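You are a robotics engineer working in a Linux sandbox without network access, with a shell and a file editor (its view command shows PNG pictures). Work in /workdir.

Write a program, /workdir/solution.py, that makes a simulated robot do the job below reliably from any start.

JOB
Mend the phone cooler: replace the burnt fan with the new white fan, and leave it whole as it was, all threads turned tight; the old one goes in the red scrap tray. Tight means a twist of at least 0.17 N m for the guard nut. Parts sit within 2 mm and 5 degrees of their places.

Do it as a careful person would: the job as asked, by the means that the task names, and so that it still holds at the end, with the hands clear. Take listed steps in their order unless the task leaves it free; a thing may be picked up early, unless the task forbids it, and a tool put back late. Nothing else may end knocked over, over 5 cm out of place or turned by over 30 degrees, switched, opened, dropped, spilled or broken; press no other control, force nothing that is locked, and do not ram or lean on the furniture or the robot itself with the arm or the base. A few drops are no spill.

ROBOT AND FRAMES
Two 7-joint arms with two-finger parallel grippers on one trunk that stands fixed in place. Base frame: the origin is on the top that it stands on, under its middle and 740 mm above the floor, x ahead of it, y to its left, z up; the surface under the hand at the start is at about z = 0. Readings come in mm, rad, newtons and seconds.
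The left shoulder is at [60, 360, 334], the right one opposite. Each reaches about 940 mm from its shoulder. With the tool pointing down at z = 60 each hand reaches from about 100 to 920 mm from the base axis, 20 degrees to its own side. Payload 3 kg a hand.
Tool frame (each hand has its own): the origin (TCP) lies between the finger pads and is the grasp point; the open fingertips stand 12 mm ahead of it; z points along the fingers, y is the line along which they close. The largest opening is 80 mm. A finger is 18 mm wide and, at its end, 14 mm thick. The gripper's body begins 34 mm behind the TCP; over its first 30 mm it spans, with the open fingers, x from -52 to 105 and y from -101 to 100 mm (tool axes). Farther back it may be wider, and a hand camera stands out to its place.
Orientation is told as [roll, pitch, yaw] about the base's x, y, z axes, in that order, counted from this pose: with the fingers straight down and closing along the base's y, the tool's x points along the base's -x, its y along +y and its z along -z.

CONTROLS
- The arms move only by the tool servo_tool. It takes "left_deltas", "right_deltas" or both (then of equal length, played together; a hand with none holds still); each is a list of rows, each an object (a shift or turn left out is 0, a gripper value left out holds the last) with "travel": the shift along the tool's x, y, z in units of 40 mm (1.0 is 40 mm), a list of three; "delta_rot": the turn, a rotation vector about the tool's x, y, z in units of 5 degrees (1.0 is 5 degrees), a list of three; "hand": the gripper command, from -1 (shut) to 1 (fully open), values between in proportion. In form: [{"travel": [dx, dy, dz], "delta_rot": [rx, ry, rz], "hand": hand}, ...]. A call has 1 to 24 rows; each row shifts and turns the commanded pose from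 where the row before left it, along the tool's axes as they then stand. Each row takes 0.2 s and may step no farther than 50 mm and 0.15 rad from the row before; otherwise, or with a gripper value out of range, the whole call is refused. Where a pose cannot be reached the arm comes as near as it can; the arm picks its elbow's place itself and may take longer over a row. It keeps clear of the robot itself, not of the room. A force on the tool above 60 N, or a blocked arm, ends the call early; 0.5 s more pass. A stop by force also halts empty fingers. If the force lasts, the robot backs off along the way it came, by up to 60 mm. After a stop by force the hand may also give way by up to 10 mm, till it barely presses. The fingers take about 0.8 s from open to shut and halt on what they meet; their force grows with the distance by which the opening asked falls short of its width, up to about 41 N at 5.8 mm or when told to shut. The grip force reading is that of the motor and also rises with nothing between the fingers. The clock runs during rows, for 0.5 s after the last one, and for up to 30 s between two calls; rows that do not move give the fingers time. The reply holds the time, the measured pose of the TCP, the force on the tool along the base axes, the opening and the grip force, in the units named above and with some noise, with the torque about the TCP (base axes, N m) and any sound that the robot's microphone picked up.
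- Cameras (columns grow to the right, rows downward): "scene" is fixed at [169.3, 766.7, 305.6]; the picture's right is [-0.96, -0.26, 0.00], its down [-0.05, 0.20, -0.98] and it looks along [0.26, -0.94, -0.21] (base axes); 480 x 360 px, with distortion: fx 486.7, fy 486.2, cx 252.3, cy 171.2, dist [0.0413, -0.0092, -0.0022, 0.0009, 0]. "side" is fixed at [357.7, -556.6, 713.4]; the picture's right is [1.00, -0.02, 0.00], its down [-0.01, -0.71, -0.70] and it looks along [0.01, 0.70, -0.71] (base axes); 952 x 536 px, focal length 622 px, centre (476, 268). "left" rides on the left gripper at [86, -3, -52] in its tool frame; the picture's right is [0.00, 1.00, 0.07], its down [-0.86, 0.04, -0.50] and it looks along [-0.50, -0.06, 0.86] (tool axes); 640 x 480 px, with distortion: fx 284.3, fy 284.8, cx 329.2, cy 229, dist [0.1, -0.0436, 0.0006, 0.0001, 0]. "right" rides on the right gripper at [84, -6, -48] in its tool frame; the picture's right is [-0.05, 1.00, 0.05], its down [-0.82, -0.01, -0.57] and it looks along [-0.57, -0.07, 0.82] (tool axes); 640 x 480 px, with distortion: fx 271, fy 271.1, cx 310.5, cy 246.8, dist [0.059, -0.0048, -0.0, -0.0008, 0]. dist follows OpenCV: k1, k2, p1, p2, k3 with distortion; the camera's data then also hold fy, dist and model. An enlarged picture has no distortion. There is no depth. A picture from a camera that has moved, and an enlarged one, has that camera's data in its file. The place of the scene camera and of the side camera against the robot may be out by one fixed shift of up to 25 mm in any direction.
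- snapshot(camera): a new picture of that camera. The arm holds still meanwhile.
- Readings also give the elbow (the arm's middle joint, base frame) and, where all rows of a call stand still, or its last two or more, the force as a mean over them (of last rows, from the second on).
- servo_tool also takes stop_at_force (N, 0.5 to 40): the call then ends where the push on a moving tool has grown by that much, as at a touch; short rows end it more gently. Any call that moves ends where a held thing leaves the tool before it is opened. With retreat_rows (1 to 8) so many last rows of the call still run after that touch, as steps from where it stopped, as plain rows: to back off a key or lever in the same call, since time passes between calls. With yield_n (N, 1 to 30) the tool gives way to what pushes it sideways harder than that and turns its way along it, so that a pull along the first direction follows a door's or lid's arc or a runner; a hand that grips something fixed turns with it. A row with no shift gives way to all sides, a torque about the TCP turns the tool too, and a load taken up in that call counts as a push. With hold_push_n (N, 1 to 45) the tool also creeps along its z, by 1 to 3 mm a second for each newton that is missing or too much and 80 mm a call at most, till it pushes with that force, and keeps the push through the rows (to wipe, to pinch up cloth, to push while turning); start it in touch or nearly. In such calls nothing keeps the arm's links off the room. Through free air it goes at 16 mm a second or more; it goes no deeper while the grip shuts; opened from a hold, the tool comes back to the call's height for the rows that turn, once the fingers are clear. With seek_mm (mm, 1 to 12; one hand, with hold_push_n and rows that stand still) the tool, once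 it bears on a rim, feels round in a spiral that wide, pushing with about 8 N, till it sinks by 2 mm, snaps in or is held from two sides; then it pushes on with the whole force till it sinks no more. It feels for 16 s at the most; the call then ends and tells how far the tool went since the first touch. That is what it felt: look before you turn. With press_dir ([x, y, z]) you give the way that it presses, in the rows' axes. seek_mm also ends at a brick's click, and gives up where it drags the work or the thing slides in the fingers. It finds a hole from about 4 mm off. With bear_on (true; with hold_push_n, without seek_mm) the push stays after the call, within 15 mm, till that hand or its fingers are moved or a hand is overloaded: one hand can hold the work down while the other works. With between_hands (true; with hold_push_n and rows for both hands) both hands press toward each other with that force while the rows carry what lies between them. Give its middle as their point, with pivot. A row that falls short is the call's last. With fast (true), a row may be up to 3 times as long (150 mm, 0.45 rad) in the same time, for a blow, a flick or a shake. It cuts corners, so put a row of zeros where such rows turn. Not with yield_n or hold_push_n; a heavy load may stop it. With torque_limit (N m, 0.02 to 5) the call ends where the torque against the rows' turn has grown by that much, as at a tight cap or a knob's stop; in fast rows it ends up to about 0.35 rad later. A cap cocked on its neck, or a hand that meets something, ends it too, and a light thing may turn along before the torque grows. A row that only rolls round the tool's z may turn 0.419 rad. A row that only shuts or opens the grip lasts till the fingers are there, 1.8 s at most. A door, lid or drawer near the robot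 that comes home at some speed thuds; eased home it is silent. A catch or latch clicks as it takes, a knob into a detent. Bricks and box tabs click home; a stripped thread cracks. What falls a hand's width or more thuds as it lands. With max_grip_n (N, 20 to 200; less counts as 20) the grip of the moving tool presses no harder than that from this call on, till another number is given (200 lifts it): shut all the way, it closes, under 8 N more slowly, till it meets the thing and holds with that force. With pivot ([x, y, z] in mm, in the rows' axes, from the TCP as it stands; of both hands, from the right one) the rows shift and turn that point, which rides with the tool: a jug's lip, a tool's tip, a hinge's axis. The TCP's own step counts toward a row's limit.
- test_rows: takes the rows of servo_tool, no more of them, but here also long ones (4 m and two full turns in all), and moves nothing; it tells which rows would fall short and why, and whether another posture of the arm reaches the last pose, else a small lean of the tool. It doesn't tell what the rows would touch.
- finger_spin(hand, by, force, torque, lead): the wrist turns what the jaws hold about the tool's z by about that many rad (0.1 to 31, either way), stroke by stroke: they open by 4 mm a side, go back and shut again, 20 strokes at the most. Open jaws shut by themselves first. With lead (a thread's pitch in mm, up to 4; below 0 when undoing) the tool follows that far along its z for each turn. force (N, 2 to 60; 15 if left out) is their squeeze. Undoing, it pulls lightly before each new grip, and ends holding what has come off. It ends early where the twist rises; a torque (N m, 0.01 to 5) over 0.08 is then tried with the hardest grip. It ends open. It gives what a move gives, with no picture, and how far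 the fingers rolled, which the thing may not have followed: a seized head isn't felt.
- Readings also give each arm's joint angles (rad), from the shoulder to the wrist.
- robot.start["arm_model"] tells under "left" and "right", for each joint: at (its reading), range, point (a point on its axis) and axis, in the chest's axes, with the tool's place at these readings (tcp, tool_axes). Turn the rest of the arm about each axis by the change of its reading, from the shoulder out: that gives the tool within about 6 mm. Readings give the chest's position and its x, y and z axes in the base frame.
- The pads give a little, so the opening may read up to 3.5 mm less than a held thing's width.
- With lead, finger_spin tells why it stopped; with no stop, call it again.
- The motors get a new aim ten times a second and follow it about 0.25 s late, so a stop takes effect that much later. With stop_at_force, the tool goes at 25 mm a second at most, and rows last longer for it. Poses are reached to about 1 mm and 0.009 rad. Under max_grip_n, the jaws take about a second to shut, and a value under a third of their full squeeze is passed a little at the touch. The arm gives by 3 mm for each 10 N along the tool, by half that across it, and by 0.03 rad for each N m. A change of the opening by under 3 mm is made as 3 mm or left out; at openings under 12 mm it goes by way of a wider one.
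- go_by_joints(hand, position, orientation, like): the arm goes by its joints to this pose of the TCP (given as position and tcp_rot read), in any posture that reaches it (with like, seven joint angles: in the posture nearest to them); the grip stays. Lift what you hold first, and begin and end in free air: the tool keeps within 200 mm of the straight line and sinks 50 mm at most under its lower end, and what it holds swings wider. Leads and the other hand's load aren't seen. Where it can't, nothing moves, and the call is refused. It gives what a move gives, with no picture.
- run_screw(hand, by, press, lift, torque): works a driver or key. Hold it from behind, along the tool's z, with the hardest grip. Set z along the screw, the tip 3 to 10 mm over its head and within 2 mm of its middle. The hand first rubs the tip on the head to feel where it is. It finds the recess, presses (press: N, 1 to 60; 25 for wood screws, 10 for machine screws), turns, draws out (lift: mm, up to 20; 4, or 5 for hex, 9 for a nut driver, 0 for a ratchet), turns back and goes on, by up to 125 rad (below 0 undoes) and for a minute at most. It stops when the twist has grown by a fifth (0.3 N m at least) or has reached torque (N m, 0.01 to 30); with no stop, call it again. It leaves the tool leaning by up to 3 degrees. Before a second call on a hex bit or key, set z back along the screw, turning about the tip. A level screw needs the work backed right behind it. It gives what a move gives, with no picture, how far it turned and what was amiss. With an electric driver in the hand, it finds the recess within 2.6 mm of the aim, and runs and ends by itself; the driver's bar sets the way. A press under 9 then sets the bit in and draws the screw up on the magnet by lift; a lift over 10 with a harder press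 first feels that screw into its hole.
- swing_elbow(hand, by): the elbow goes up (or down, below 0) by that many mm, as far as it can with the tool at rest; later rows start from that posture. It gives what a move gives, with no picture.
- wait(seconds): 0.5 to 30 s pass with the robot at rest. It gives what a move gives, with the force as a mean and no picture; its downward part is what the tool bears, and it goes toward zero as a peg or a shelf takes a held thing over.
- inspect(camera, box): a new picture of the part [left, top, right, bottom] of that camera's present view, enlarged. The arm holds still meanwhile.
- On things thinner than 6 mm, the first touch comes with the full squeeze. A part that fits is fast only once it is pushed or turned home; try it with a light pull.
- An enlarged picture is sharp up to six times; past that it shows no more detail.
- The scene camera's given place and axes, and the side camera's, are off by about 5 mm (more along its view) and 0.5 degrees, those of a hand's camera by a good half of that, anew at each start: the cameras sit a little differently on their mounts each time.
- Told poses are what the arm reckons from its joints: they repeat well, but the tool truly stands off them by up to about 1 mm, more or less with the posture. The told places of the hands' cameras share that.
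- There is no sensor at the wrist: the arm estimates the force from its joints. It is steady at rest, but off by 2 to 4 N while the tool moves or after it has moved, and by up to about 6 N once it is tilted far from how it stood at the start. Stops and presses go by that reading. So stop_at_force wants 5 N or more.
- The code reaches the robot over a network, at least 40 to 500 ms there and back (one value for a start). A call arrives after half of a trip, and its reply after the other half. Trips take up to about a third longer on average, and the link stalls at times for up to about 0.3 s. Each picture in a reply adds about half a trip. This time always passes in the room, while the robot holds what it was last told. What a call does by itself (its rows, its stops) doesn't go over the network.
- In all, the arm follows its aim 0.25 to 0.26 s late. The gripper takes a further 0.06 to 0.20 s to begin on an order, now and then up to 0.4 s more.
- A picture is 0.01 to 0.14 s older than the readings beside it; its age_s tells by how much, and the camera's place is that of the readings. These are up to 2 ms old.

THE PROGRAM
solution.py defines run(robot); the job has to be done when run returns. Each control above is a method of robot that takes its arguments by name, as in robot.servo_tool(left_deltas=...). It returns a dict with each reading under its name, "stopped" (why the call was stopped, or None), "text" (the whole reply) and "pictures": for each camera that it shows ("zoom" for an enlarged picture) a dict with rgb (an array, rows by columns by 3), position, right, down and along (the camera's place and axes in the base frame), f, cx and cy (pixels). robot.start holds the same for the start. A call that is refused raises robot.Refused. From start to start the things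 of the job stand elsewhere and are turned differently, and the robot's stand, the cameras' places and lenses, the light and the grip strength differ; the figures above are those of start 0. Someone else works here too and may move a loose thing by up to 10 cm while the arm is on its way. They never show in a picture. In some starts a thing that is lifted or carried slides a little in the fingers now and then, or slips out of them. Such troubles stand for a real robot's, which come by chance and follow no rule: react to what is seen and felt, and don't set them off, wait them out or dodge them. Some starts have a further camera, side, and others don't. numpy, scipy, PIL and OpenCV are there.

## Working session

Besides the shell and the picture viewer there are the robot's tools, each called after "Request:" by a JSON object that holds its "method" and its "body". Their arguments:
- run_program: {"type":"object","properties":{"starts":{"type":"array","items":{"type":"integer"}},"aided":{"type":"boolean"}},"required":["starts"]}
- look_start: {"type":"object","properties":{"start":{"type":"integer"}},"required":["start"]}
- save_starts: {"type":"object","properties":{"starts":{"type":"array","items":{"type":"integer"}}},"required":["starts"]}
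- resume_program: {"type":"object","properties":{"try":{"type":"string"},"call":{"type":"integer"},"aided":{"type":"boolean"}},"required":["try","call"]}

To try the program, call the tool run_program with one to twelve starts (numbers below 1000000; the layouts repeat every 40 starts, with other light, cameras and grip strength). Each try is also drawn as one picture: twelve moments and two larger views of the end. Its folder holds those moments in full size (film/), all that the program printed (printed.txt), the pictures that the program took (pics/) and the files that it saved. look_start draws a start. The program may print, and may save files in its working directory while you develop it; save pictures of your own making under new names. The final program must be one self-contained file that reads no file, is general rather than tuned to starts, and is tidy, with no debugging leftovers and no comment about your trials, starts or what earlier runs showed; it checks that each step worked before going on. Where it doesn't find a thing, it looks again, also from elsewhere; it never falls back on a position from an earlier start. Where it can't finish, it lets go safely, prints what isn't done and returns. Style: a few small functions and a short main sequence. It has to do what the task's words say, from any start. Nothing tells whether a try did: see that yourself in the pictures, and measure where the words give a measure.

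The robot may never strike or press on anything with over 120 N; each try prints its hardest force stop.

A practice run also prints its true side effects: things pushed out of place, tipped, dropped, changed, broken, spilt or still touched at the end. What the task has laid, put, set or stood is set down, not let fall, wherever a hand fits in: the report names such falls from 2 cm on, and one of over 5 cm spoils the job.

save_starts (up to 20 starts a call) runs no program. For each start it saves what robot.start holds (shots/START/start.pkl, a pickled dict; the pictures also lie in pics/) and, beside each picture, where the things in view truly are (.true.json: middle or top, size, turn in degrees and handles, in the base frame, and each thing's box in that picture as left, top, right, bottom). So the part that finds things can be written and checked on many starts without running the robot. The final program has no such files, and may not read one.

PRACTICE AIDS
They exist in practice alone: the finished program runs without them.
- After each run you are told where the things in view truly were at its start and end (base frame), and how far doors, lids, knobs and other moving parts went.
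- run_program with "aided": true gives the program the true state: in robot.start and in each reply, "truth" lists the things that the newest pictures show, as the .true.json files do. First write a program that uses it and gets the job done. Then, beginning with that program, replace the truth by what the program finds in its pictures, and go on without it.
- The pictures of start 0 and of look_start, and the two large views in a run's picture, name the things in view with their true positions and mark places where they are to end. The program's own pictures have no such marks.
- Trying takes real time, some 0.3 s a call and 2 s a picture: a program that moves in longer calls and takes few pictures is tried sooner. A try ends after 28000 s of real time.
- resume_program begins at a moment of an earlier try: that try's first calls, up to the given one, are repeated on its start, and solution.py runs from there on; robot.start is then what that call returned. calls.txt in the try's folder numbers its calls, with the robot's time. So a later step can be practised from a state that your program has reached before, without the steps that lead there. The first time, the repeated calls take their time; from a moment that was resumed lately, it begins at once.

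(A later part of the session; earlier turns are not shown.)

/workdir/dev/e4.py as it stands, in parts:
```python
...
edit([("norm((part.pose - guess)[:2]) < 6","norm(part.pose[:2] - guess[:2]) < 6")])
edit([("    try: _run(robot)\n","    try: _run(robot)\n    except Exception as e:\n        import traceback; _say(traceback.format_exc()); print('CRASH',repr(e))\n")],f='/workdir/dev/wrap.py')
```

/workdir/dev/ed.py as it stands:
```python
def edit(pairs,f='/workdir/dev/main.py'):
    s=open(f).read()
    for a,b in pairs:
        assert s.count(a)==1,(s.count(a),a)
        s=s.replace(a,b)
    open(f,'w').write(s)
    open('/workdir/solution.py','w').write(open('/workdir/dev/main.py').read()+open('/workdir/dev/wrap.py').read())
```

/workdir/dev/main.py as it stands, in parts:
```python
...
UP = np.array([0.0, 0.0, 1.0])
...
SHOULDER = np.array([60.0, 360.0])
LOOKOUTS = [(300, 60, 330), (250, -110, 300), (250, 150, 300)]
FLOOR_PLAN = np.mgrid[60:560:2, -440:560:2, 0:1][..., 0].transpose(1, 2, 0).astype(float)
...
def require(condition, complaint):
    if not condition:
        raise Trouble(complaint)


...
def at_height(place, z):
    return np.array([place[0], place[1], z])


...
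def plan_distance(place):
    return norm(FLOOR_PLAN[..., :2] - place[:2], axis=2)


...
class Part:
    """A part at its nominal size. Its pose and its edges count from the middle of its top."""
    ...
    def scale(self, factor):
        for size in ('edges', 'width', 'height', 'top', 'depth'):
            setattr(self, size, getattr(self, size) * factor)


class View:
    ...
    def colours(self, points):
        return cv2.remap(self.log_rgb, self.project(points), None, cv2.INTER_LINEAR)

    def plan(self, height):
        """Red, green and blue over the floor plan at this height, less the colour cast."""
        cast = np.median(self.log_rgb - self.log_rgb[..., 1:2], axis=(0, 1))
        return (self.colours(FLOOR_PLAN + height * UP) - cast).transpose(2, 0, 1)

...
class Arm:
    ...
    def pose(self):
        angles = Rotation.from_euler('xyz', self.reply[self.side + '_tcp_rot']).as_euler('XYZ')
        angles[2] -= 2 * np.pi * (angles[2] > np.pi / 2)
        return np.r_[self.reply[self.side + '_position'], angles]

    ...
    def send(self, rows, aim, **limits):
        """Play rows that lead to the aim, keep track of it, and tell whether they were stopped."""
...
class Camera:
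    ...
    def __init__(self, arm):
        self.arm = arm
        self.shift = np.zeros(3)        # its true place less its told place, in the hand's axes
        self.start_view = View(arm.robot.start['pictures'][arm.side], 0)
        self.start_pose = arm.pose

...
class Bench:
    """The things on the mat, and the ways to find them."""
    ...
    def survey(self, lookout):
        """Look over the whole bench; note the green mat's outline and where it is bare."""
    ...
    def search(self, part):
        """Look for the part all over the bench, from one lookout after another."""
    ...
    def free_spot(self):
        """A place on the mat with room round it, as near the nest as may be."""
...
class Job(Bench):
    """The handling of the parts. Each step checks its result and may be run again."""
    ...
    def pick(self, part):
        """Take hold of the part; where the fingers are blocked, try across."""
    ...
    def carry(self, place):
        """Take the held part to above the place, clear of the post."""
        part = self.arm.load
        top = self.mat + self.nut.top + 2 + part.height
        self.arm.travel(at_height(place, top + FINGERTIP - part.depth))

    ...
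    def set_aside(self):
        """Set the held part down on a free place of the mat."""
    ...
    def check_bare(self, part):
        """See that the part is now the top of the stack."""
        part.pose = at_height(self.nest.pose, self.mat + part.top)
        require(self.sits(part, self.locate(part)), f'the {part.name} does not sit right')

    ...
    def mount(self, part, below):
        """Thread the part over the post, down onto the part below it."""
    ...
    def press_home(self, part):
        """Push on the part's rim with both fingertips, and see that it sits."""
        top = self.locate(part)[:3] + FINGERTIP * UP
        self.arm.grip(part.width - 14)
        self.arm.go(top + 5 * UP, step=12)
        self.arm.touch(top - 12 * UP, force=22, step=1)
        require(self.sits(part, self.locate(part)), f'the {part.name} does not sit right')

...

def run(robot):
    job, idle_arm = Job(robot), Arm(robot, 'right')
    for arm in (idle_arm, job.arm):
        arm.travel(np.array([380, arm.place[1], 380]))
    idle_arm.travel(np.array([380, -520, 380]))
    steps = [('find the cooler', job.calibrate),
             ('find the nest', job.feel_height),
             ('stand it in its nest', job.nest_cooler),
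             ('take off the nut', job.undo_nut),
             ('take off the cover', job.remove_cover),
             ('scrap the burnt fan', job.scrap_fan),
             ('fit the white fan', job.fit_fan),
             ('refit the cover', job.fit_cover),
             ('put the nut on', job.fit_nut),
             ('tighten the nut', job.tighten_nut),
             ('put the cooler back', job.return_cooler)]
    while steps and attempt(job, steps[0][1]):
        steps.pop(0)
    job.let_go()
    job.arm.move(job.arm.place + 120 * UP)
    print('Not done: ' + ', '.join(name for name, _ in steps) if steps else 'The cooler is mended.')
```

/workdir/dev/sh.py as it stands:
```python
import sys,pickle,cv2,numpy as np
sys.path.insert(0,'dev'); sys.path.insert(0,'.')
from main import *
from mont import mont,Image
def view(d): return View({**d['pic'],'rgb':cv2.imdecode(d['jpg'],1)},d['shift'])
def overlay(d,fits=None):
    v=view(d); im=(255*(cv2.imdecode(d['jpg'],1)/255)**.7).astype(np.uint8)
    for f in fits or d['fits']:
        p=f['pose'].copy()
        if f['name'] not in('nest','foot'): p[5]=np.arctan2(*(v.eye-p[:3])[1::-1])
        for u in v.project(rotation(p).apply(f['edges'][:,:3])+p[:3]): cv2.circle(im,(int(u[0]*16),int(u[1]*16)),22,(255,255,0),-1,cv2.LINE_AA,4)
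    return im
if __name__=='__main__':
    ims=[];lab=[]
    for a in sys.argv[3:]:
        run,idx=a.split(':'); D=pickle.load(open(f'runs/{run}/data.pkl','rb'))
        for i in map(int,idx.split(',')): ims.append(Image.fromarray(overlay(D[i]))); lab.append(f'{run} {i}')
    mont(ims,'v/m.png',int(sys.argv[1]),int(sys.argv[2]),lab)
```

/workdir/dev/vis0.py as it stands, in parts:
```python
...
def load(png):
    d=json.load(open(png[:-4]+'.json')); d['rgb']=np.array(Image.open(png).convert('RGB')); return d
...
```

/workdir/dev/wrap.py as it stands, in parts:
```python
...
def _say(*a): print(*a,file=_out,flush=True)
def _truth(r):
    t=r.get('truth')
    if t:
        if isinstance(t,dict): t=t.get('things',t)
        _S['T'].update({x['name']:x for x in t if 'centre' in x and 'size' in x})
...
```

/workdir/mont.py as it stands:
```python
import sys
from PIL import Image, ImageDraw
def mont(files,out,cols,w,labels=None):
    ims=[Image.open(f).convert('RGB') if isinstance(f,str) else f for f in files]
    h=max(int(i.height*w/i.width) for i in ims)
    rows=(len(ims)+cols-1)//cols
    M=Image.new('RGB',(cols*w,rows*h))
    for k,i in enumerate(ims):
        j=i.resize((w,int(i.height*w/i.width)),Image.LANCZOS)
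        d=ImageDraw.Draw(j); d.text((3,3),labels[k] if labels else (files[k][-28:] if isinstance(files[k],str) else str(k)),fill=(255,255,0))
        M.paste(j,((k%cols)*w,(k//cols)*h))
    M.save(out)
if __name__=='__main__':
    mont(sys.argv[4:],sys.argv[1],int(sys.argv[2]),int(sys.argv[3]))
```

View /workdir/v/m.png

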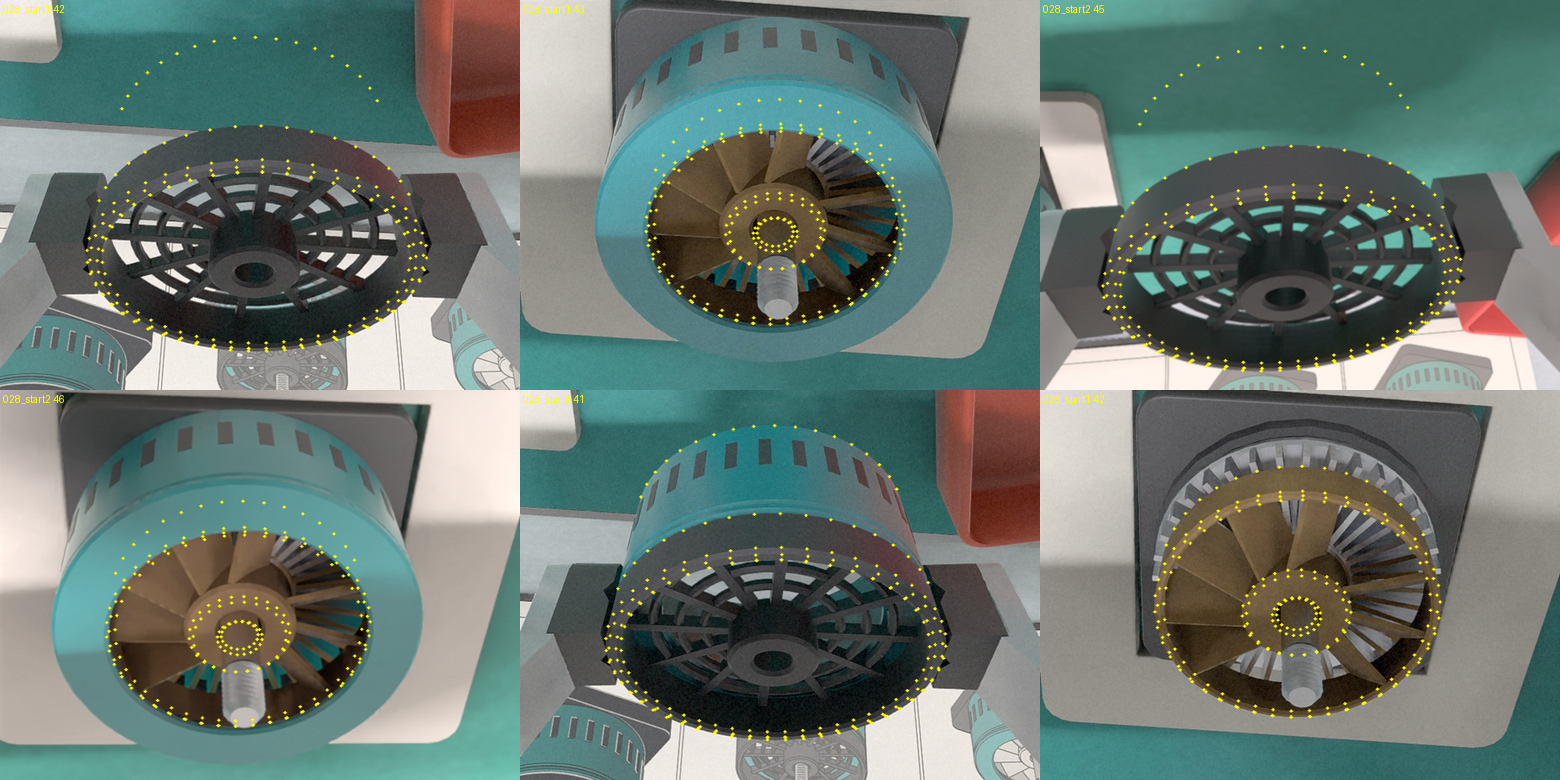

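```bash
cd /workdir && grep -n "26[67]\.[0-9]" runs/028_start1/calls.txt | head; grep -n "23[67]\.[0-9]" runs/028_start2/calls.txt | head -4; grep " nest " runs/028_start[12]/log.txt | cut -c1-100
cat > dev/res.py <<'E'
import sys
# usage: res.py RUN bodyfile : builds a resume experiment with the calibration of that run
import re,numpy as np
L=open(f'/workdir/runs/{sys.argv[1]}/log.txt').read()
m=re.findall(r'-> True mat (\S+) u (\S+) shift \[(.*?)\]',L)[3]; n=re.findall(r'\] nest \[(.*?)\] \[(.*?)\]',L)[-1]
body=sys.stdin.read()
s=open('/workdir/dev/main.py').read()+f'''

def run(robot):
    job=Job(robot); a=job.arm; a.yaw=round(a.pose[5]/(np.pi/2))*np.pi/2; job.mat={m[0]}; job.camera.shift=np.array({list(map(float,m[2].split()))})
    for p in job.parts: p.scale({m[1]})
    job.nest.pose=np.r_[{list(map(float,n[0].split()))},np.radians({list(map(float,n[1].split()))})]
    a.send([{{}}],a.aim)
    def home(p): p.pose=np.r_[at_height(job.nest.pose,job.mat+p.top),0,0,0]
    def T(*names):
        _truth(robot.snapshot(camera='side' if 'side' in robot.start['pictures'] else 'scene')); _truth(robot.snapshot(camera='left'))
        _say('   TRUE',{{n:(_S['T'][n]['centre'],_S['T'][n]['yaw'],_S['T'][n]['tilt']) for n in names}})
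'''+''.join('    '+l+'\n' for l in body.split('\n'))+open('/workdir/dev/wrap.py').read()
s=s.replace("arm.robot.start['pictures'][arm.side]","arm.robot.snapshot(camera=arm.side)['pictures'][arm.side]")
open('/workdir/solution.py','w').write(s)
E
python dev/res.py 028_start1 <<'E'
home(job.cover); job.cover.depth*=27/17
job.survey(LOOKOUTS[0])
N=('fan guard','fan shroud','cooler foot')
job.pick(job.cover); T(*N)
job.carry(a.aim); T(*N)
job.set_aside(); T(*N)
job.check_bare(job.burnt)
job.mount(job.cover,job.burnt); T(*N)
job.press_home(job.cover); T(*N)
E
```

```text
198:198 267.3 s servo_tool
205:205 237.5 s servo_tool
runs/028_start1/log.txt:  [11] nest [256.1  41.1  14.9] [ 0.   0.  84.2] sc 0.76 rel [ -43.7  -19.2 
runs/028_start1/log.txt:  [12] nest [255.8  39.7  15.9] [ 0.   0.  84.2] sc 0.57 rel [ -0.3  -0.1 -7
runs/028_start2/log.txt:  [10] nest [350.   -2.6  12.4] [ 0.   0.  83.1] sc 0.86 rel [  50.1  -62.5 
runs/028_start2/log.txt:  [11] nest [349.8  -1.9  11.7] [ 0.   0.  83.1] sc 0.83 rel [  2.4   0.4 -8
runs/028_start2/log.txt:  [19] nest [350.   -2.1  12.6] [ 0.   0.  83.1] sc 0.55 rel [ -0.4   0.  -7
```

Request:
{"method": "resume_program", "body": {"try": "028_start1", "call": 198, "aided": true}}

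```text
start 1: the program ran to its end; ended at 357 s after 65 calls; force stops 0; side effects: none; picture: runs/029_start1/film.png
truly, at the start (base frame, mm): heat sink middle [257.0, 40.0, 25.0], turned -95.0 degrees; white fan middle [238.0, -175.0, 16.0], turned 85.0 degrees; fan shroud middle [257.0, 40.0, 29.0], turned -95.0 degrees; fan guard middle [257.0, 40.0, 46.0], turned -95.0 degrees; guard nut middle [257.0, 40.0, 56.0], turned -95.0 degrees; burnt fan middle [257.0, 40.0, 34.0], turned -95.0 degrees; red scrap tray top [272.0, 250.0, 15.0], turned -79.0 degrees; phone cooler leaflet middle [513.0, 107.0, 131.0], turned -95.0 degrees; red scrap tray middle [272.0, 250.0, 25.0], turned -79.0 degrees; parts bin middle [443.0, -417.0, 56.0], turned -86.0 degrees; cooler foot middle [257.0, 40.0, 35.0], turned -95.0 degrees; repair pallet middle [225.0, 43.0, 8.0], turned -95.0 degrees
truly, at the end (base frame, mm): heat sink middle [257.0, 41.0, 25.0], turned -95.0 degrees; white fan middle [238.0, -175.0, 16.0], turned 85.0 degrees; fan shroud middle [257.0, 40.0, 29.0], turned -96.0 degrees; fan guard middle [257.0, 40.0, 46.0], turned -96.0 degrees; guard nut middle [264.0, -87.0, 17.0], turned -96.0 degrees; burnt fan middle [257.0, 41.0, 34.0], turned -95.0 degrees; red scrap tray top [269.0, 268.0, 15.0], turned -77.0 degrees; cooler foot middle [257.0, 40.0, 35.0], turned -95.0 degrees; repair pallet middle [225.0, 43.0, 8.0], turned -95.0 degrees; red scrap tray middle [269.0, 268.0, 25.0], turned -77.0 degrees; phone cooler leaflet middle [513.0, 107.0, 131.0], turned -95.0 degrees; parts bin middle [460.0, -602.0, 56.0], turned -95.0 degrees; parts bin middle [443.0, -417.0, 56.0], turned -86.0 degrees
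```

```bash
cd /workdir && R=$(ls runs | tail -1); ./lg $R . 40 190; python dev/sh.py 3 520 $R:2,3,4
```

```text
 [2] cover [256.5 39.3 49.9] [ 0.3 -0. 0. ] sc 0.61 rel [ 0.9 -0.2 -46.2] err [-0.5 -0.7 -0.1] tt0
 t289.4 [257.1 39. 34.3] yaw 0 off [ 0.5 -0.3 0.4] op 59.9 
 TRUE {'fan guard': ([257, 40, 46.0], -95, 0), 'fan shroud': ([257, 39, 29.0], -96, 0), 'cooler foot': ([257, 40, 35.0], -95, 0)}
 TRUE {'fan guard': ([257, 39, 93.0], -95, 0), 'fan shroud': ([257, 39, 77.0], -96, 0), 'cooler foot': ([257, 40, 35.0], -95, 0)}
 [3] cover [297. 147.7 96.7] [ 0.2 -0. 0. ] sc 0.52 rel [-0.7 -0. 15.7] err [-1. -1.3 -0.3] tt0
 t305.4 [299.1 147.8 27.9] yaw 0 off [ 0.4 -0.2 6.5] op 59.7 F8 row 5 FORCE 
 TRUE {'fan guard': ([299, 148, 39.0], -95, 0), 'fan shroud': ([299, 146, 23.0], -95, 0), 'cooler foot': ([257, 40, 35.0], -95, 0)}
 [4] burnt fan [257.1 39.4 37.5] [ 0.2 -0.2 0. ] sc 0.49 rel [ 1. -0.2 -58.1] err [ 0.1 -0.6 -0.5] tt0
 [5] cover [298.5 147. 43.5] [ 0.4 -0. 0. ] sc 0.59 rel [ -0.6 -0.5 -51.9] err [-0.5 -1. -0.5] tt0
 t325.1 [298.4 146.7 27.9] yaw 0 off [-0.1 -0.4 0.3] op 59.9 
 [6] burnt fan [256.6 39.1 38. ] [ 0.4 -0.1 0. ] sc 0.48 rel [-40.9 -0.2 -43.3] err [-0.4 -0.9 0. ] tt0
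 [7] cover [256.6 39.9 97.3] [ 0.2 -0.1 0. ] sc 0.53 rel [ 0.3 0.4 15.7] err [-0.4 -1.1 0.3] tt0
 t341.6 [256.4 38.6 34.2] yaw 0 off [ 0.5 -0.4 0.6] op 59.7 F8 row 24 FORCE 
 TRUE {'fan guard': ([257, 40, 46.0], -95, 0), 'fan shroud': ([257, 40, 29.0], -96, 0), 'cooler foot': ([257, 41, 35.0], -95, 0)}
 [8] cover [256.7 39.7 49.6] [ 0.4 -0.1 0. ] sc 0.59 rel [ 0.6 0.6 -45.8] err [-0.3 -0.3 -0.4] tt0
 t353.0 [257.3 39.4 62. ] yaw 0 off [ 0.6 -0.3 12.1] op 46.7 F22 row 11 FORCE 
 [9] cover [256.2 39.7 49.6] [0.2 0. 0. ] sc 0.62 rel [ -0.6 -0.3 -45.8] err [-0.8 -0.3 -0.4] tt0
 TRUE {'fan guard': ([257, 40, 46.0], -96, 0), 'fan shroud': ([257, 40, 29.0], -96, 0), 'cooler foot': ([257, 40, 35.0], -95, 0)}
```

View /workdir/v/m.png

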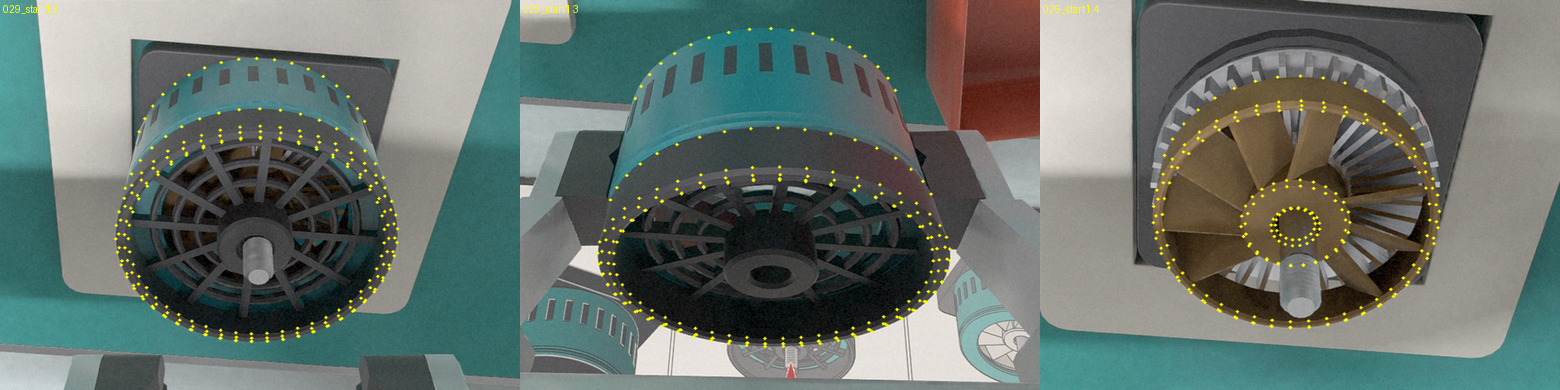

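```bash
cd /workdir && cat > dev/e5.py <<'E'
from ed import edit
edit([("58, 31, 37, depth=17)","58, 31, 37, depth=27)"),
("        self.room = None        # for each cell, how far the mat is bare round it\n","        self.bare = None        # for each cell, whether it is bare mat\n"),
('''        green = cv2.medianBlur(np.uint8((g - r > 0.25) & (g - b > -0.15)), 5)
        self.room = 2 * cv2.distanceTransform(green, cv2.DIST_L2, 5)
        self.area = FLOOR_PLAN[cv2.distanceTransform(1 - largest_patch(green), cv2.DIST_L2, 5) < 20]
''','''        self.bare = cv2.medianBlur(np.uint8((g - r > 0.25) & (g - b > -0.15)), 5) > 0
        self.area = FLOOR_PLAN[depth_inside(~largest_patch(self.bare)) < 40]
'''),
("FLOOR_PLAN[largest_patch(r - g > 0.3) > 0]","FLOOR_PLAN[largest_patch(r - g > 0.3)]"),
('''    def free_spot(self):
        """A place on the mat with room round it, as near the nest as may be."""
        rooms = [self.room, plan_distance(np.zeros(2)) - 165, plan_distance(SHOULDER) - 225]
        rooms += [plan_distance(part.pose) - 0.6 * part.width
                  for part in self.parts if part.pose is not None]
        merit = np.min(rooms, axis=0).clip(max=65) - 0.1 * plan_distance(self.nest.pose)
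        return FLOOR_PLAN.reshape(-1, 3)[merit.argmax()]


def largest_patch(mask):
    """The rectangle round the largest patch of a mask, as a mask."""
    mask = cv2.morphologyEx(np.uint8(mask), cv2.MORPH_OPEN, np.ones((3, 3), np.uint8))
    patches = cv2.findContours(mask, cv2.RETR_EXTERNAL, cv2.CHAIN_APPROX_SIMPLE)[0]
    require(patches, 'the mat or the tray is not in sight')
    corners = cv2.boxPoints(cv2.minAreaRect(max(patches, key=cv2.contourArea)))
    return cv2.fillConvexPoly(0 * mask, np.int32(corners.round()), 1)
''','''    def free_spot(self, part):
        """A place for the part on the mat, near the nest, with room for the fingers beside it."""
        bare = self.bare & (plan_distance(np.zeros(2)) > 165) & (plan_distance(SHOULDER) > 215)
        for other in self.parts:
            if other.pose is not None:
                bare &= plan_distance(other.pose) > 0.6 * other.width
        room = depth_inside(cv2.erode(np.uint8(bare), np.ones((1, 25), np.uint8)))
        merit = room.clip(max=part.width / 2 + 15) - 0.04 * plan_distance(self.nest.pose)
        return at_height(FLOOR_PLAN.reshape(-1, 3)[merit.argmax()], self.mat + part.height)
'''),
('''def circles(*edges):''','''def depth_inside(mask):
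    """For each cell of the floor plan, its distance from the outside of the mask."""
    return 2 * cv2.distanceTransform(np.uint8(mask), cv2.DIST_L2, 5)


def largest_patch(mask):
    """The rectangle round the largest patch of a mask, as a mask."""
    mask = cv2.morphologyEx(np.uint8(mask), cv2.MORPH_OPEN, np.ones((3, 3), np.uint8))
    patches = cv2.findContours(mask, cv2.RETR_EXTERNAL, cv2.CHAIN_APPROX_SIMPLE)[0]
    require(patches, 'the mat or the tray is not in sight')
    corners = cv2.boxPoints(cv2.minAreaRect(max(patches, key=cv2.contourArea)))
    return cv2.fillConvexPoly(0 * mask, np.int32(corners.round()), 1) > 0


def circles(*edges):'''),
("spot = at_height(self.free_spot(), self.mat + self.arm.load.height)","spot = self.free_spot(self.arm.load)"),
("self.room = np.minimum(self.room, plan_distance(spot) - 30)","self.bare &= plan_distance(spot) > 30"),
])
E
python dev/e5.py && python - <<'E'
import sys,glob,pickle; sys.path.insert(0,'dev')
from sh import *
ims=[];lab=[]
for r in ['028_start1','028_start14','028_start36','028_start13','025_start0','025_start4']:
    D=pickle.load(open(f'runs/{r}/data.pkl','rb'))
    d=[d for d in D if d['hand'] is not None and d['hand'][2]>300 and not d['fits'] and d['pic']['f']<600][1]; v=view(d)
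    nest=[f['pose'] for d in D for f in d['fits'] if f['name']=='nest'][-1]
    b=Bench.__new__(Bench); b.mat=nest[2]-5; r_,g,bl=v.plan(b.mat); b.bare=cv2.medianBlur(np.uint8((g - r_ > 0.25) & (g - bl > -0.15)), 5) > 0
    b.nest=Part('n',[],100,5,5); b.nest.pose=nest; nut=Part('n',[],24,12,5); cov=Part('n',[],60,12,5); b.parts=[b.nest,nut]
    nut.pose=b.free_spot(nut); c=b.free_spot(cov)
    im=np.uint8(np.clip(np.exp(v.colours(FLOOR_PLAN+b.mat*UP))-20,0,255)*(1+.4*b.bare[...,None])).copy()
    for p,w in((nut.pose,12),(c,30)):
        q=(int((p[1]+440)/2),int((p[0]-60)/2)); cv2.circle(im,q,w//2,(255,255,0)); cv2.line(im,(q[0]-(w+22)//2,q[1]),(q[0]+(w+22)//2,q[1]),(255,255,0))
    ims.append(Image.fromarray(im));lab.append(r)
mont(ims,'v/m.png',3,500,lab)
E
```

```text
(no output)
```

View /workdir/v/m.png

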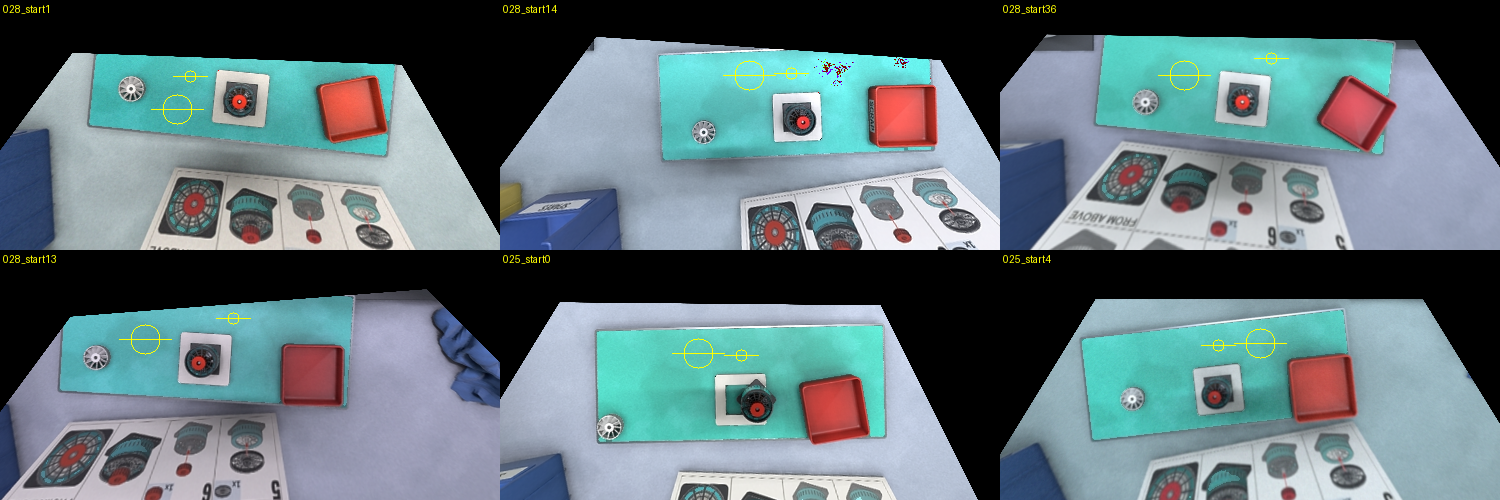

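```bash
cd /workdir && cat > dev/e6.py <<'E'
from ed import edit
edit([("merit = room.clip(max=part.width / 2 + 15) - 0.04 * plan_distance(self.nest.pose)","merit = room.clip(max=part.width / 2 + 15) - 0.04 * abs(plan_distance(self.nest.pose) - 125)")])
E
python dev/e6.py
cat > dev/sumr.py <<'E'
import sys,glob,re
for r in sorted(glob.glob(f'/workdir/runs/{sys.argv[1]}*'),key=lambda r:int(r.split('start')[1])):
    L=open(r+'/log.txt').read().split('\n'); step=''; out=[]
    for l in L:
        if l.startswith('STEP'): step=l.split()[1]
        if 'TROUBLE' in l: out.append(f'{step}: {l.strip()[8:110]}')
        if re.search(r'sound|thud|click|crack',l): out.append(f'{step}: '+l[l.rfind("['"):][:80])
    print(r.split('/')[-1],open(r+'/printed.txt').read().strip().split('\n')[-1][:60],out)
E
```

```text
(no output)
```

Request:
{"method": "run_program", "body": {"starts": [1,2,13,14,36,5,16,18], "aided": true}}

```text
start 1: the program ran to its end; ended at 905 s after 646 calls; force stops 0; side effects: none; picture: runs/030_start1/film.png
truly, at the start (base frame, mm): heat sink middle [257.0, 40.0, 25.0], turned -95.0 degrees; white fan middle [238.0, -175.0, 16.0], turned 85.0 degrees; fan shroud middle [257.0, 40.0, 29.0], turned -95.0 degrees; fan guard middle [257.0, 40.0, 46.0], turned -95.0 degrees; guard nut middle [257.0, 40.0, 56.0], turned -95.0 degrees; burnt fan middle [257.0, 40.0, 34.0], turned -95.0 degrees; red scrap tray top [272.0, 250.0, 15.0], turned -79.0 degrees; phone cooler leaflet middle [513.0, 107.0, 131.0], turned -95.0 degrees; red scrap tray middle [272.0, 250.0, 25.0], turned -79.0 degrees; parts bin middle [443.0, -417.0, 56.0], turned -86.0 degrees; cooler foot middle [257.0, 40.0, 35.0], turned -95.0 degrees; repair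 pallet middle [225.0, 43.0, 8.0], turned -95.0 degrees
truly, at the end (base frame, mm): heat sink middle [257.0, 40.0, 25.0], turned -97.0 degrees; white fan middle [257.0, 40.0, 34.0], turned 84.0 degrees; fan shroud middle [257.0, 40.0, 29.0], turned -95.0 degrees; fan guard middle [257.0, 40.0, 45.0], turned -95.0 degrees; guard nut middle [257.0, 40.0, 56.0], turned -151.0 degrees; burnt fan middle [274.0, 251.0, 20.0], turned -93.0 degrees; red scrap tray top [272.0, 250.0, 15.0], turned -79.0 degrees; cooler foot middle [257.0, 40.0, 35.0], turned -97.0 degrees; repair pallet middle [225.0, 43.0, 8.0], turned -95.0 degrees; red scrap tray middle [272.0, 250.0, 25.0], turned -79.0 degrees; phone cooler leaflet middle [513.0, 107.0, 131.0], turned -95.0 degrees; parts bin middle [460.0, -602.0, 56.0], turned -95.0 degrees; parts bin middle [443.0, -417.0, 56.0], turned -86.0 degrees
Trouble: the nut jams above its seat
The cooler is mended.

start 2: the program ran to its end; ended at 633 s after 509 calls; force stops 0; side effects: none; picture: runs/030_start2/film.png
truly, at the start (base frame, mm): heat sink middle [369.0, 161.0, 22.0], turned -85.0 degrees; white fan middle [290.0, -269.0, 12.0], turned 126.0 degrees; fan shroud middle [369.0, 161.0, 26.0], turned -85.0 degrees; fan guard middle [369.0, 161.0, 42.0], turned -85.0 degrees; guard nut middle [369.0, 161.0, 54.0], turned -25.0 degrees; burnt fan middle [369.0, 161.0, 30.0], turned -85.0 degrees; red scrap tray top [419.0, 258.0, 11.0], turned 70.0 degrees; phone cooler leaflet middle [605.0, 37.0, 127.0], turned -91.0 degrees; repair pallet middle [319.0, 2.0, 4.0], turned -97.0 degrees; blue t-shirt middle [367.0, 603.0, 38.0], its own corners (two of the hem, then the upper outer ends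) [[274.0, 607.0, -2.0], [380.0, 620.0, -4.0], [273.0, 489.0, 7.0], [307.0, 670.0, -4.0]], the middle of its top edge [472.0, 559.0, -1.0], 12% lying open; cooler foot middle [369.0, 161.0, 31.0], turned -85.0 degrees; red scrap tray middle [419.0, 258.0, 20.0], turned 70.0 degrees
truly, at the end (base frame, mm): heat sink middle [369.0, 160.0, 22.0], turned -78.0 degrees; white fan middle [369.0, 160.0, 30.0], turned 141.0 degrees; fan shroud middle [369.0, 160.0, 26.0], turned -79.0 degrees; fan guard middle [369.0, 160.0, 42.0], turned -80.0 degrees; guard nut middle [369.0, 160.0, 52.0], turned -21.0 degrees; burnt fan middle [419.0, 255.0, 16.0], turned -93.0 degrees; red scrap tray top [419.0, 258.0, 11.0], turned 70.0 degrees; cooler foot middle [369.0, 160.0, 31.0], turned -80.0 degrees; red scrap tray middle [419.0, 258.0, 20.0], turned 70.0 degrees; repair pallet middle [319.0, 2.0, 4.0], turned -97.0 degrees; phone cooler leaflet middle [605.0, 37.0, 127.0], turned -91.0 degrees; parts bin middle [561.0, -452.0, 58.0], turned -93.0 degrees; parts bin middle [538.0, -649.0, 58.0], turned -97.0 degrees
The cooler is mended.

start 13: the program ran to its end; ended at 820 s after 570 calls; force stops 0; side effects: none; picture: runs/030_start13/film.png
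truly, at the start (base frame, mm): white fan middle [275.0, -242.0, 8.0], turned 160.0 degrees; fan shroud middle [277.0, -29.0, 21.0], turned -93.0 degrees; fan guard middle [277.0, -29.0, 37.0], turned -93.0 degrees; guard nut middle [277.0, -29.0, 47.0], turned -104.0 degrees; burnt fan middle [277.0, -29.0, 25.0], turned -93.0 degrees; red scrap tray top [305.0, 178.0, 7.0], turned 179.0 degrees; phone cooler leaflet middle [495.0, -93.0, 124.0], turned -87.0 degrees; parts bin middle [499.0, -486.0, 57.0], turned -81.0 degrees; red scrap tray middle [305.0, 178.0, 16.0], turned 179.0 degrees; cooler foot middle [277.0, -29.0, 26.0], turned -93.0 degrees; repair pallet middle [247.0, -28.0, 0.0], turned -93.0 degrees
truly, at the end (base frame, mm): heat sink middle [277.0, -29.0, 17.0], turned -95.0 degrees; white fan middle [277.0, -29.0, 25.0], turned 161.0 degrees; fan shroud middle [277.0, -29.0, 21.0], turned -97.0 degrees; fan guard middle [277.0, -29.0, 36.0], turned -86.0 degrees; guard nut middle [277.0, -29.0, 46.0], turned -120.0 degrees; burnt fan middle [304.0, 178.0, 12.0], turned -92.0 degrees; red scrap tray top [305.0, 178.0, 7.0], turned 179.0 degrees; cooler foot middle [277.0, -29.0, 26.0], turned -93.0 degrees; repair pallet middle [247.0, -28.0, 0.0], turned -93.0 degrees; phone cooler leaflet middle [495.0, -93.0, 124.0], turned -87.0 degrees; red scrap tray middle [305.0, 178.0, 16.0], turned 179.0 degrees; parts bin middle [499.0, -486.0, 57.0], turned -81.0 degrees; parts bin middle [479.0, -681.0, 57.0], turned -88.0 degrees
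Trouble: the cover does not go over the post
The cooler is mended.

start 14: the program ran to its end; ended at 700 s after 444 calls; force stops 0; side effects: none; picture: runs/030_start14/film.png
truly, at the start (base frame, mm): heat sink middle [292.0, 153.0, 14.0], turned -88.0 degrees; white fan middle [321.0, -31.0, 6.0], turned 5.0 degrees; fan shroud middle [292.0, 153.0, 18.0], turned -88.0 degrees; fan guard middle [292.0, 153.0, 33.0], turned -88.0 degrees; guard nut middle [292.0, 153.0, 44.0], turned -89.0 degrees; burnt fan middle [292.0, 153.0, 22.0], turned -88.0 degrees; red scrap tray top [286.0, 353.0, 5.0], turned 2.0 degrees; phone cooler leaflet middle [524.0, 262.0, 123.0], turned -81.0 degrees; red scrap tray middle [286.0, 353.0, 14.0], turned 2.0 degrees; cooler foot middle [292.0, 153.0, 23.0], turned -88.0 degrees
truly, at the end (base frame, mm): heat sink middle [292.0, 153.0, 14.0], turned -90.0 degrees; white fan middle [292.0, 153.0, 22.0], turned 3.0 degrees; fan shroud middle [292.0, 153.0, 18.0], turned -88.0 degrees; fan guard middle [292.0, 153.0, 32.0], turned -89.0 degrees; guard nut middle [292.0, 153.0, 42.0], turned -67.0 degrees; burnt fan middle [288.0, 348.0, 9.0], turned -87.0 degrees; red scrap tray top [286.0, 352.0, 5.0], turned 1.0 degrees; cooler foot middle [292.0, 153.0, 23.0], turned -89.0 degrees; repair pallet middle [264.0, 152.0, -2.0], turned -88.0 degrees; red scrap tray middle [286.0, 352.0, 14.0], turned 1.0 degrees; phone cooler leaflet middle [524.0, 262.0, 123.0], turned -81.0 degrees; parts bin middle [545.0, -475.0, 57.0], turned -86.0 degrees
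The cooler is mended.

start 36: the program ran to its end; ended at 684 s after 468 calls; force stops 0; side effects: none; picture: runs/030_start36/film.png
truly, at the start (base frame, mm): heat sink middle [258.0, 47.0, 23.0], turned -96.0 degrees; white fan middle [262.0, -144.0, 14.0], turned -131.0 degrees; fan shroud middle [258.0, 47.0, 27.0], turned -96.0 degrees; fan guard middle [258.0, 47.0, 43.0], turned -96.0 degrees; guard nut middle [258.0, 47.0, 53.0], turned 151.0 degrees; burnt fan middle [258.0, 47.0, 31.0], turned -96.0 degrees; red scrap tray top [283.0, 262.0, 13.0], turned 58.0 degrees; phone cooler leaflet middle [466.0, -5.0, 130.0], turned -98.0 degrees; cooler foot middle [258.0, 47.0, 32.0], turned -96.0 degrees; red scrap tray middle [283.0, 262.0, 24.0], turned 58.0 degrees; repair pallet middle [227.0, 50.0, 6.0], turned -96.0 degrees; parts bin middle [451.0, -388.0, 60.0], turned -88.0 degrees
truly, at the end (base frame, mm): heat sink middle [257.0, 46.0, 23.0], turned -97.0 degrees; white fan middle [257.0, 46.0, 31.0], turned -133.0 degrees; fan shroud middle [257.0, 46.0, 27.0], turned -97.0 degrees; fan guard middle [257.0, 47.0, 42.0], turned -97.0 degrees; guard nut middle [257.0, 47.0, 52.0], turned -114.0 degrees; burnt fan middle [283.0, 261.0, 18.0], turned -94.0 degrees; red scrap tray top [283.0, 262.0, 13.0], turned 58.0 degrees; cooler foot middle [257.0, 47.0, 32.0], turned -97.0 degrees; repair pallet middle [227.0, 50.0, 6.0], turned -96.0 degrees; phone cooler leaflet middle [466.0, -5.0, 130.0], turned -98.0 degrees; red scrap tray middle [283.0, 262.0, 24.0], turned 58.0 degrees; parts bin middle [412.0, -589.0, 60.0], turned -96.0 degrees; parts bin middle [451.0, -388.0, 60.0], turned -88.0 degrees
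The cooler is mended.

start 5: the program ran to its end; ended at 510 s after 436 calls; force stops 0; side effects: cooler foot was pushed out of place; picture: runs/030_start5/film.png
truly, at the start (base frame, mm): heat sink middle [266.0, 153.0, 16.0], turned -75.0 degrees; white fan middle [291.0, -233.0, 7.0], turned -159.0 degrees; fan shroud middle [266.0, 153.0, 20.0], turned -75.0 degrees; fan guard middle [266.0, 153.0, 36.0], turned -75.0 degrees; guard nut middle [266.0, 153.0, 47.0], turned -88.0 degrees; burnt fan middle [266.0, 153.0, 24.0], turned -75.0 degrees; red scrap tray top [298.0, 255.0, 6.0], turned 89.0 degrees; phone cooler leaflet middle [510.0, 29.0, 123.0], turned -96.0 degrees; red scrap tray middle [298.0, 255.0, 16.0], turned 89.0 degrees; blue t-shirt middle [232.0, 642.0, 34.0], its own corners (two of the hem, then the upper outer ends) [[138.0, 634.0, -7.0], [242.0, 660.0, -8.0], [151.0, 517.0, 2.0], [164.0, 701.0, -9.0]], the middle of its top edge [341.0, 610.0, -6.0], 12% lying open; repair pallet middle [253.0, 39.0, -1.0], turned -90.0 degrees
truly, at the end (base frame, mm): heat sink middle [284.0, 40.0, 16.0], turned -89.0 degrees; white fan middle [284.0, 40.0, 24.0], turned -160.0 degrees; fan shroud middle [283.0, 39.0, 20.0], turned -75.0 degrees; fan guard middle [302.0, -78.0, 6.0], turned -51.0 degrees; guard nut middle [190.0, 122.0, 9.0], turned -110.0 degrees; burnt fan middle [299.0, 253.0, 11.0], turned -90.0 degrees; red scrap tray top [298.0, 255.0, 6.0], turned 89.0 degrees; cooler foot middle [284.0, 40.0, 25.0], turned -90.0 degrees; repair pallet middle [253.0, 39.0, -1.0], turned -90.0 degrees; phone cooler leaflet middle [510.0, 29.0, 123.0], turned -96.0 degrees; parts bin middle [528.0, -579.0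, 55.0], turned -92.0 degrees; red scrap tray middle [298.0, 255.0, 16.0], turned 89.0 degrees; parts bin middle [534.0, -398.0, 55.0], turned -97.0 degrees
Trouble: the arm was stopped: stopped in row 6 (left hand): the held thing left the tool; the commanded pose is now the measured one
Trouble: the cover cannot be made out
Trouble: the fingers cannot get round the cover
Trouble: the fingers cannot get round the cover
Not done: refit the cover, put the nut on, tighten the nut, put the cooler back

start 16: the program ran to its end; ended at 379 s after 289 calls; force stops 0; side effects: none; picture: runs/030_start16/film.png
truly, at the start (base frame, mm): heat sink middle [292.0, -22.0, 22.0], turned -93.0 degrees; white fan middle [272.0, -213.0, 13.0], turned 163.0 degrees; fan shroud middle [292.0, -22.0, 26.0], turned -93.0 degrees; fan guard middle [292.0, -22.0, 41.0], turned -93.0 degrees; guard nut middle [292.0, -22.0, 52.0], turned -93.0 degrees; burnt fan middle [292.0, -22.0, 30.0], turned -93.0 degrees; red scrap tray top [307.0, 174.0, 12.0], turned -8.0 degrees; phone cooler leaflet middle [529.0, -29.0, 128.0], turned -89.0 degrees; parts bin middle [516.0, -480.0, 59.0], turned -90.0 degrees; red scrap tray middle [307.0, 174.0, 22.0], turned -8.0 degrees; cooler foot middle [292.0, -22.0, 31.0], turned -93.0 degrees
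truly, at the end (base frame, mm): heat sink middle [292.0, -23.0, 22.0], turned -92.0 degrees; white fan middle [193.0, -226.0, 13.0], turned 164.0 degrees; fan shroud middle [196.0, -105.0, 20.0], turned -91.0 degrees; fan guard middle [196.0, -105.0, 35.0], turned -91.0 degrees; guard nut middle [196.0, 58.0, 14.0], turned -93.0 degrees; burnt fan middle [309.0, 176.0, 17.0], turned -91.0 degrees; red scrap tray top [307.0, 174.0, 12.0], turned -8.0 degrees; parts bin middle [516.0, -480.0, 59.0], turned -90.0 degrees; parts bin middle [522.0, -656.0, 59.0], turned -93.0 degrees
Trouble: missed the white fan
Trouble: missed the white fan
Trouble: missed the white fan
Not done: fit the white fan, refit the cover, put the nut on, tighten the nut, put the cooler back

start 18: the program ran to its end; ended at 350 s after 250 calls; force stops 0; side effects: cooler shroud is still touched; picture: runs/030_start18/film.png
truly, at the start (base frame, mm): heat sink middle [370.0, 54.0, 18.0], turned -95.0 degrees; white fan middle [372.0, -137.0, 9.0], turned 2.0 degrees; fan shroud middle [370.0, 54.0, 22.0], turned -95.0 degrees; fan guard middle [370.0, 54.0, 38.0], turned -95.0 degrees; guard nut middle [370.0, 54.0, 48.0], turned -95.0 degrees; burnt fan middle [370.0, 54.0, 26.0], turned -95.0 degrees; red scrap tray top [393.0, 256.0, 8.0], turned 100.0 degrees; phone cooler leaflet middle [577.0, -37.0, 124.0], turned -94.0 degrees; cooler foot middle [370.0, 54.0, 27.0], turned -95.0 degrees; parts bin middle [568.0, -385.0, 56.0], turned -106.0 degrees; red scrap tray middle [393.0, 256.0, 19.0], turned 100.0 degrees; repair pallet middle [339.0, 57.0, 1.0], turned -95.0 degrees
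truly, at the end (base frame, mm): heat sink middle [370.0, 54.0, 18.0], turned -94.0 degrees; white fan middle [372.0, -137.0, 9.0], turned 2.0 degrees; fan shroud middle [371.0, 46.0, 207.0], turned -94.0 degrees; fan guard middle [372.0, 50.0, 223.0], turned -94.0 degrees; guard nut middle [331.0, -65.0, 10.0], turned -96.0 degrees; burnt fan middle [371.0, 54.0, 26.0], turned -94.0 degrees; red scrap tray top [393.0, 255.0, 8.0], turned 100.0 degrees; cooler foot middle [370.0, 54.0, 27.0], turned -94.0 degrees; repair pallet middle [339.0, 57.0, 1.0], turned -95.0 degrees; phone cooler leaflet middle [577.0, -37.0, 124.0], turned -94.0 degrees; red scrap tray middle [393.0, 255.0, 19.0], turned 100.0 degrees; parts bin middle [560.0, -585.0, 56.0], turned -113.0 degrees; parts bin middle [568.0, -385.0, 56.0], turned -106.0 degrees
Trouble: missed the burnt fan
Trouble: missed the burnt fan
Trouble: missed the burnt fan
Not done: scrap the burnt fan, fit the white fan, refit the cover, put the nut on, tighten the nut, put the cooler back
```

```bash
cd /workdir; python dev/sumr.py 030
```

```text
030_start1 The cooler is mended. ['tighten_nut: the nut jams above its seat']
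030_start2 The cooler is mended. []
030_start5 Not done: refit the cover, put the nut on, tighten the nut,  ['nest_cooler: the arm was stopped: stopped in row 6 (left hand): the held thing left the tool; the commanded pose is', "fit_cover: ['heard: thud']", 'fit_cover: the cover cannot be made out', 'fit_cover: the fingers cannot get round the cover', 'fit_cover: the fingers cannot get round the cover']
030_start13 The cooler is mended. ['fit_cover: the cover does not go over the post']
030_start14 The cooler is mended. []
030_start16 Not done: fit the white fan, refit the cover, put the nut on ['fit_fan: missed the white fan', 'fit_fan: missed the white fan', 'fit_fan: missed the white fan']
030_start18 Not done: scrap the burnt fan, fit the white fan, refit the  ['scrap_fan: missed the burnt fan', 'scrap_fan: missed the burnt fan', 'scrap_fan: missed the burnt fan']
030_start36 The cooler is mended. []
```

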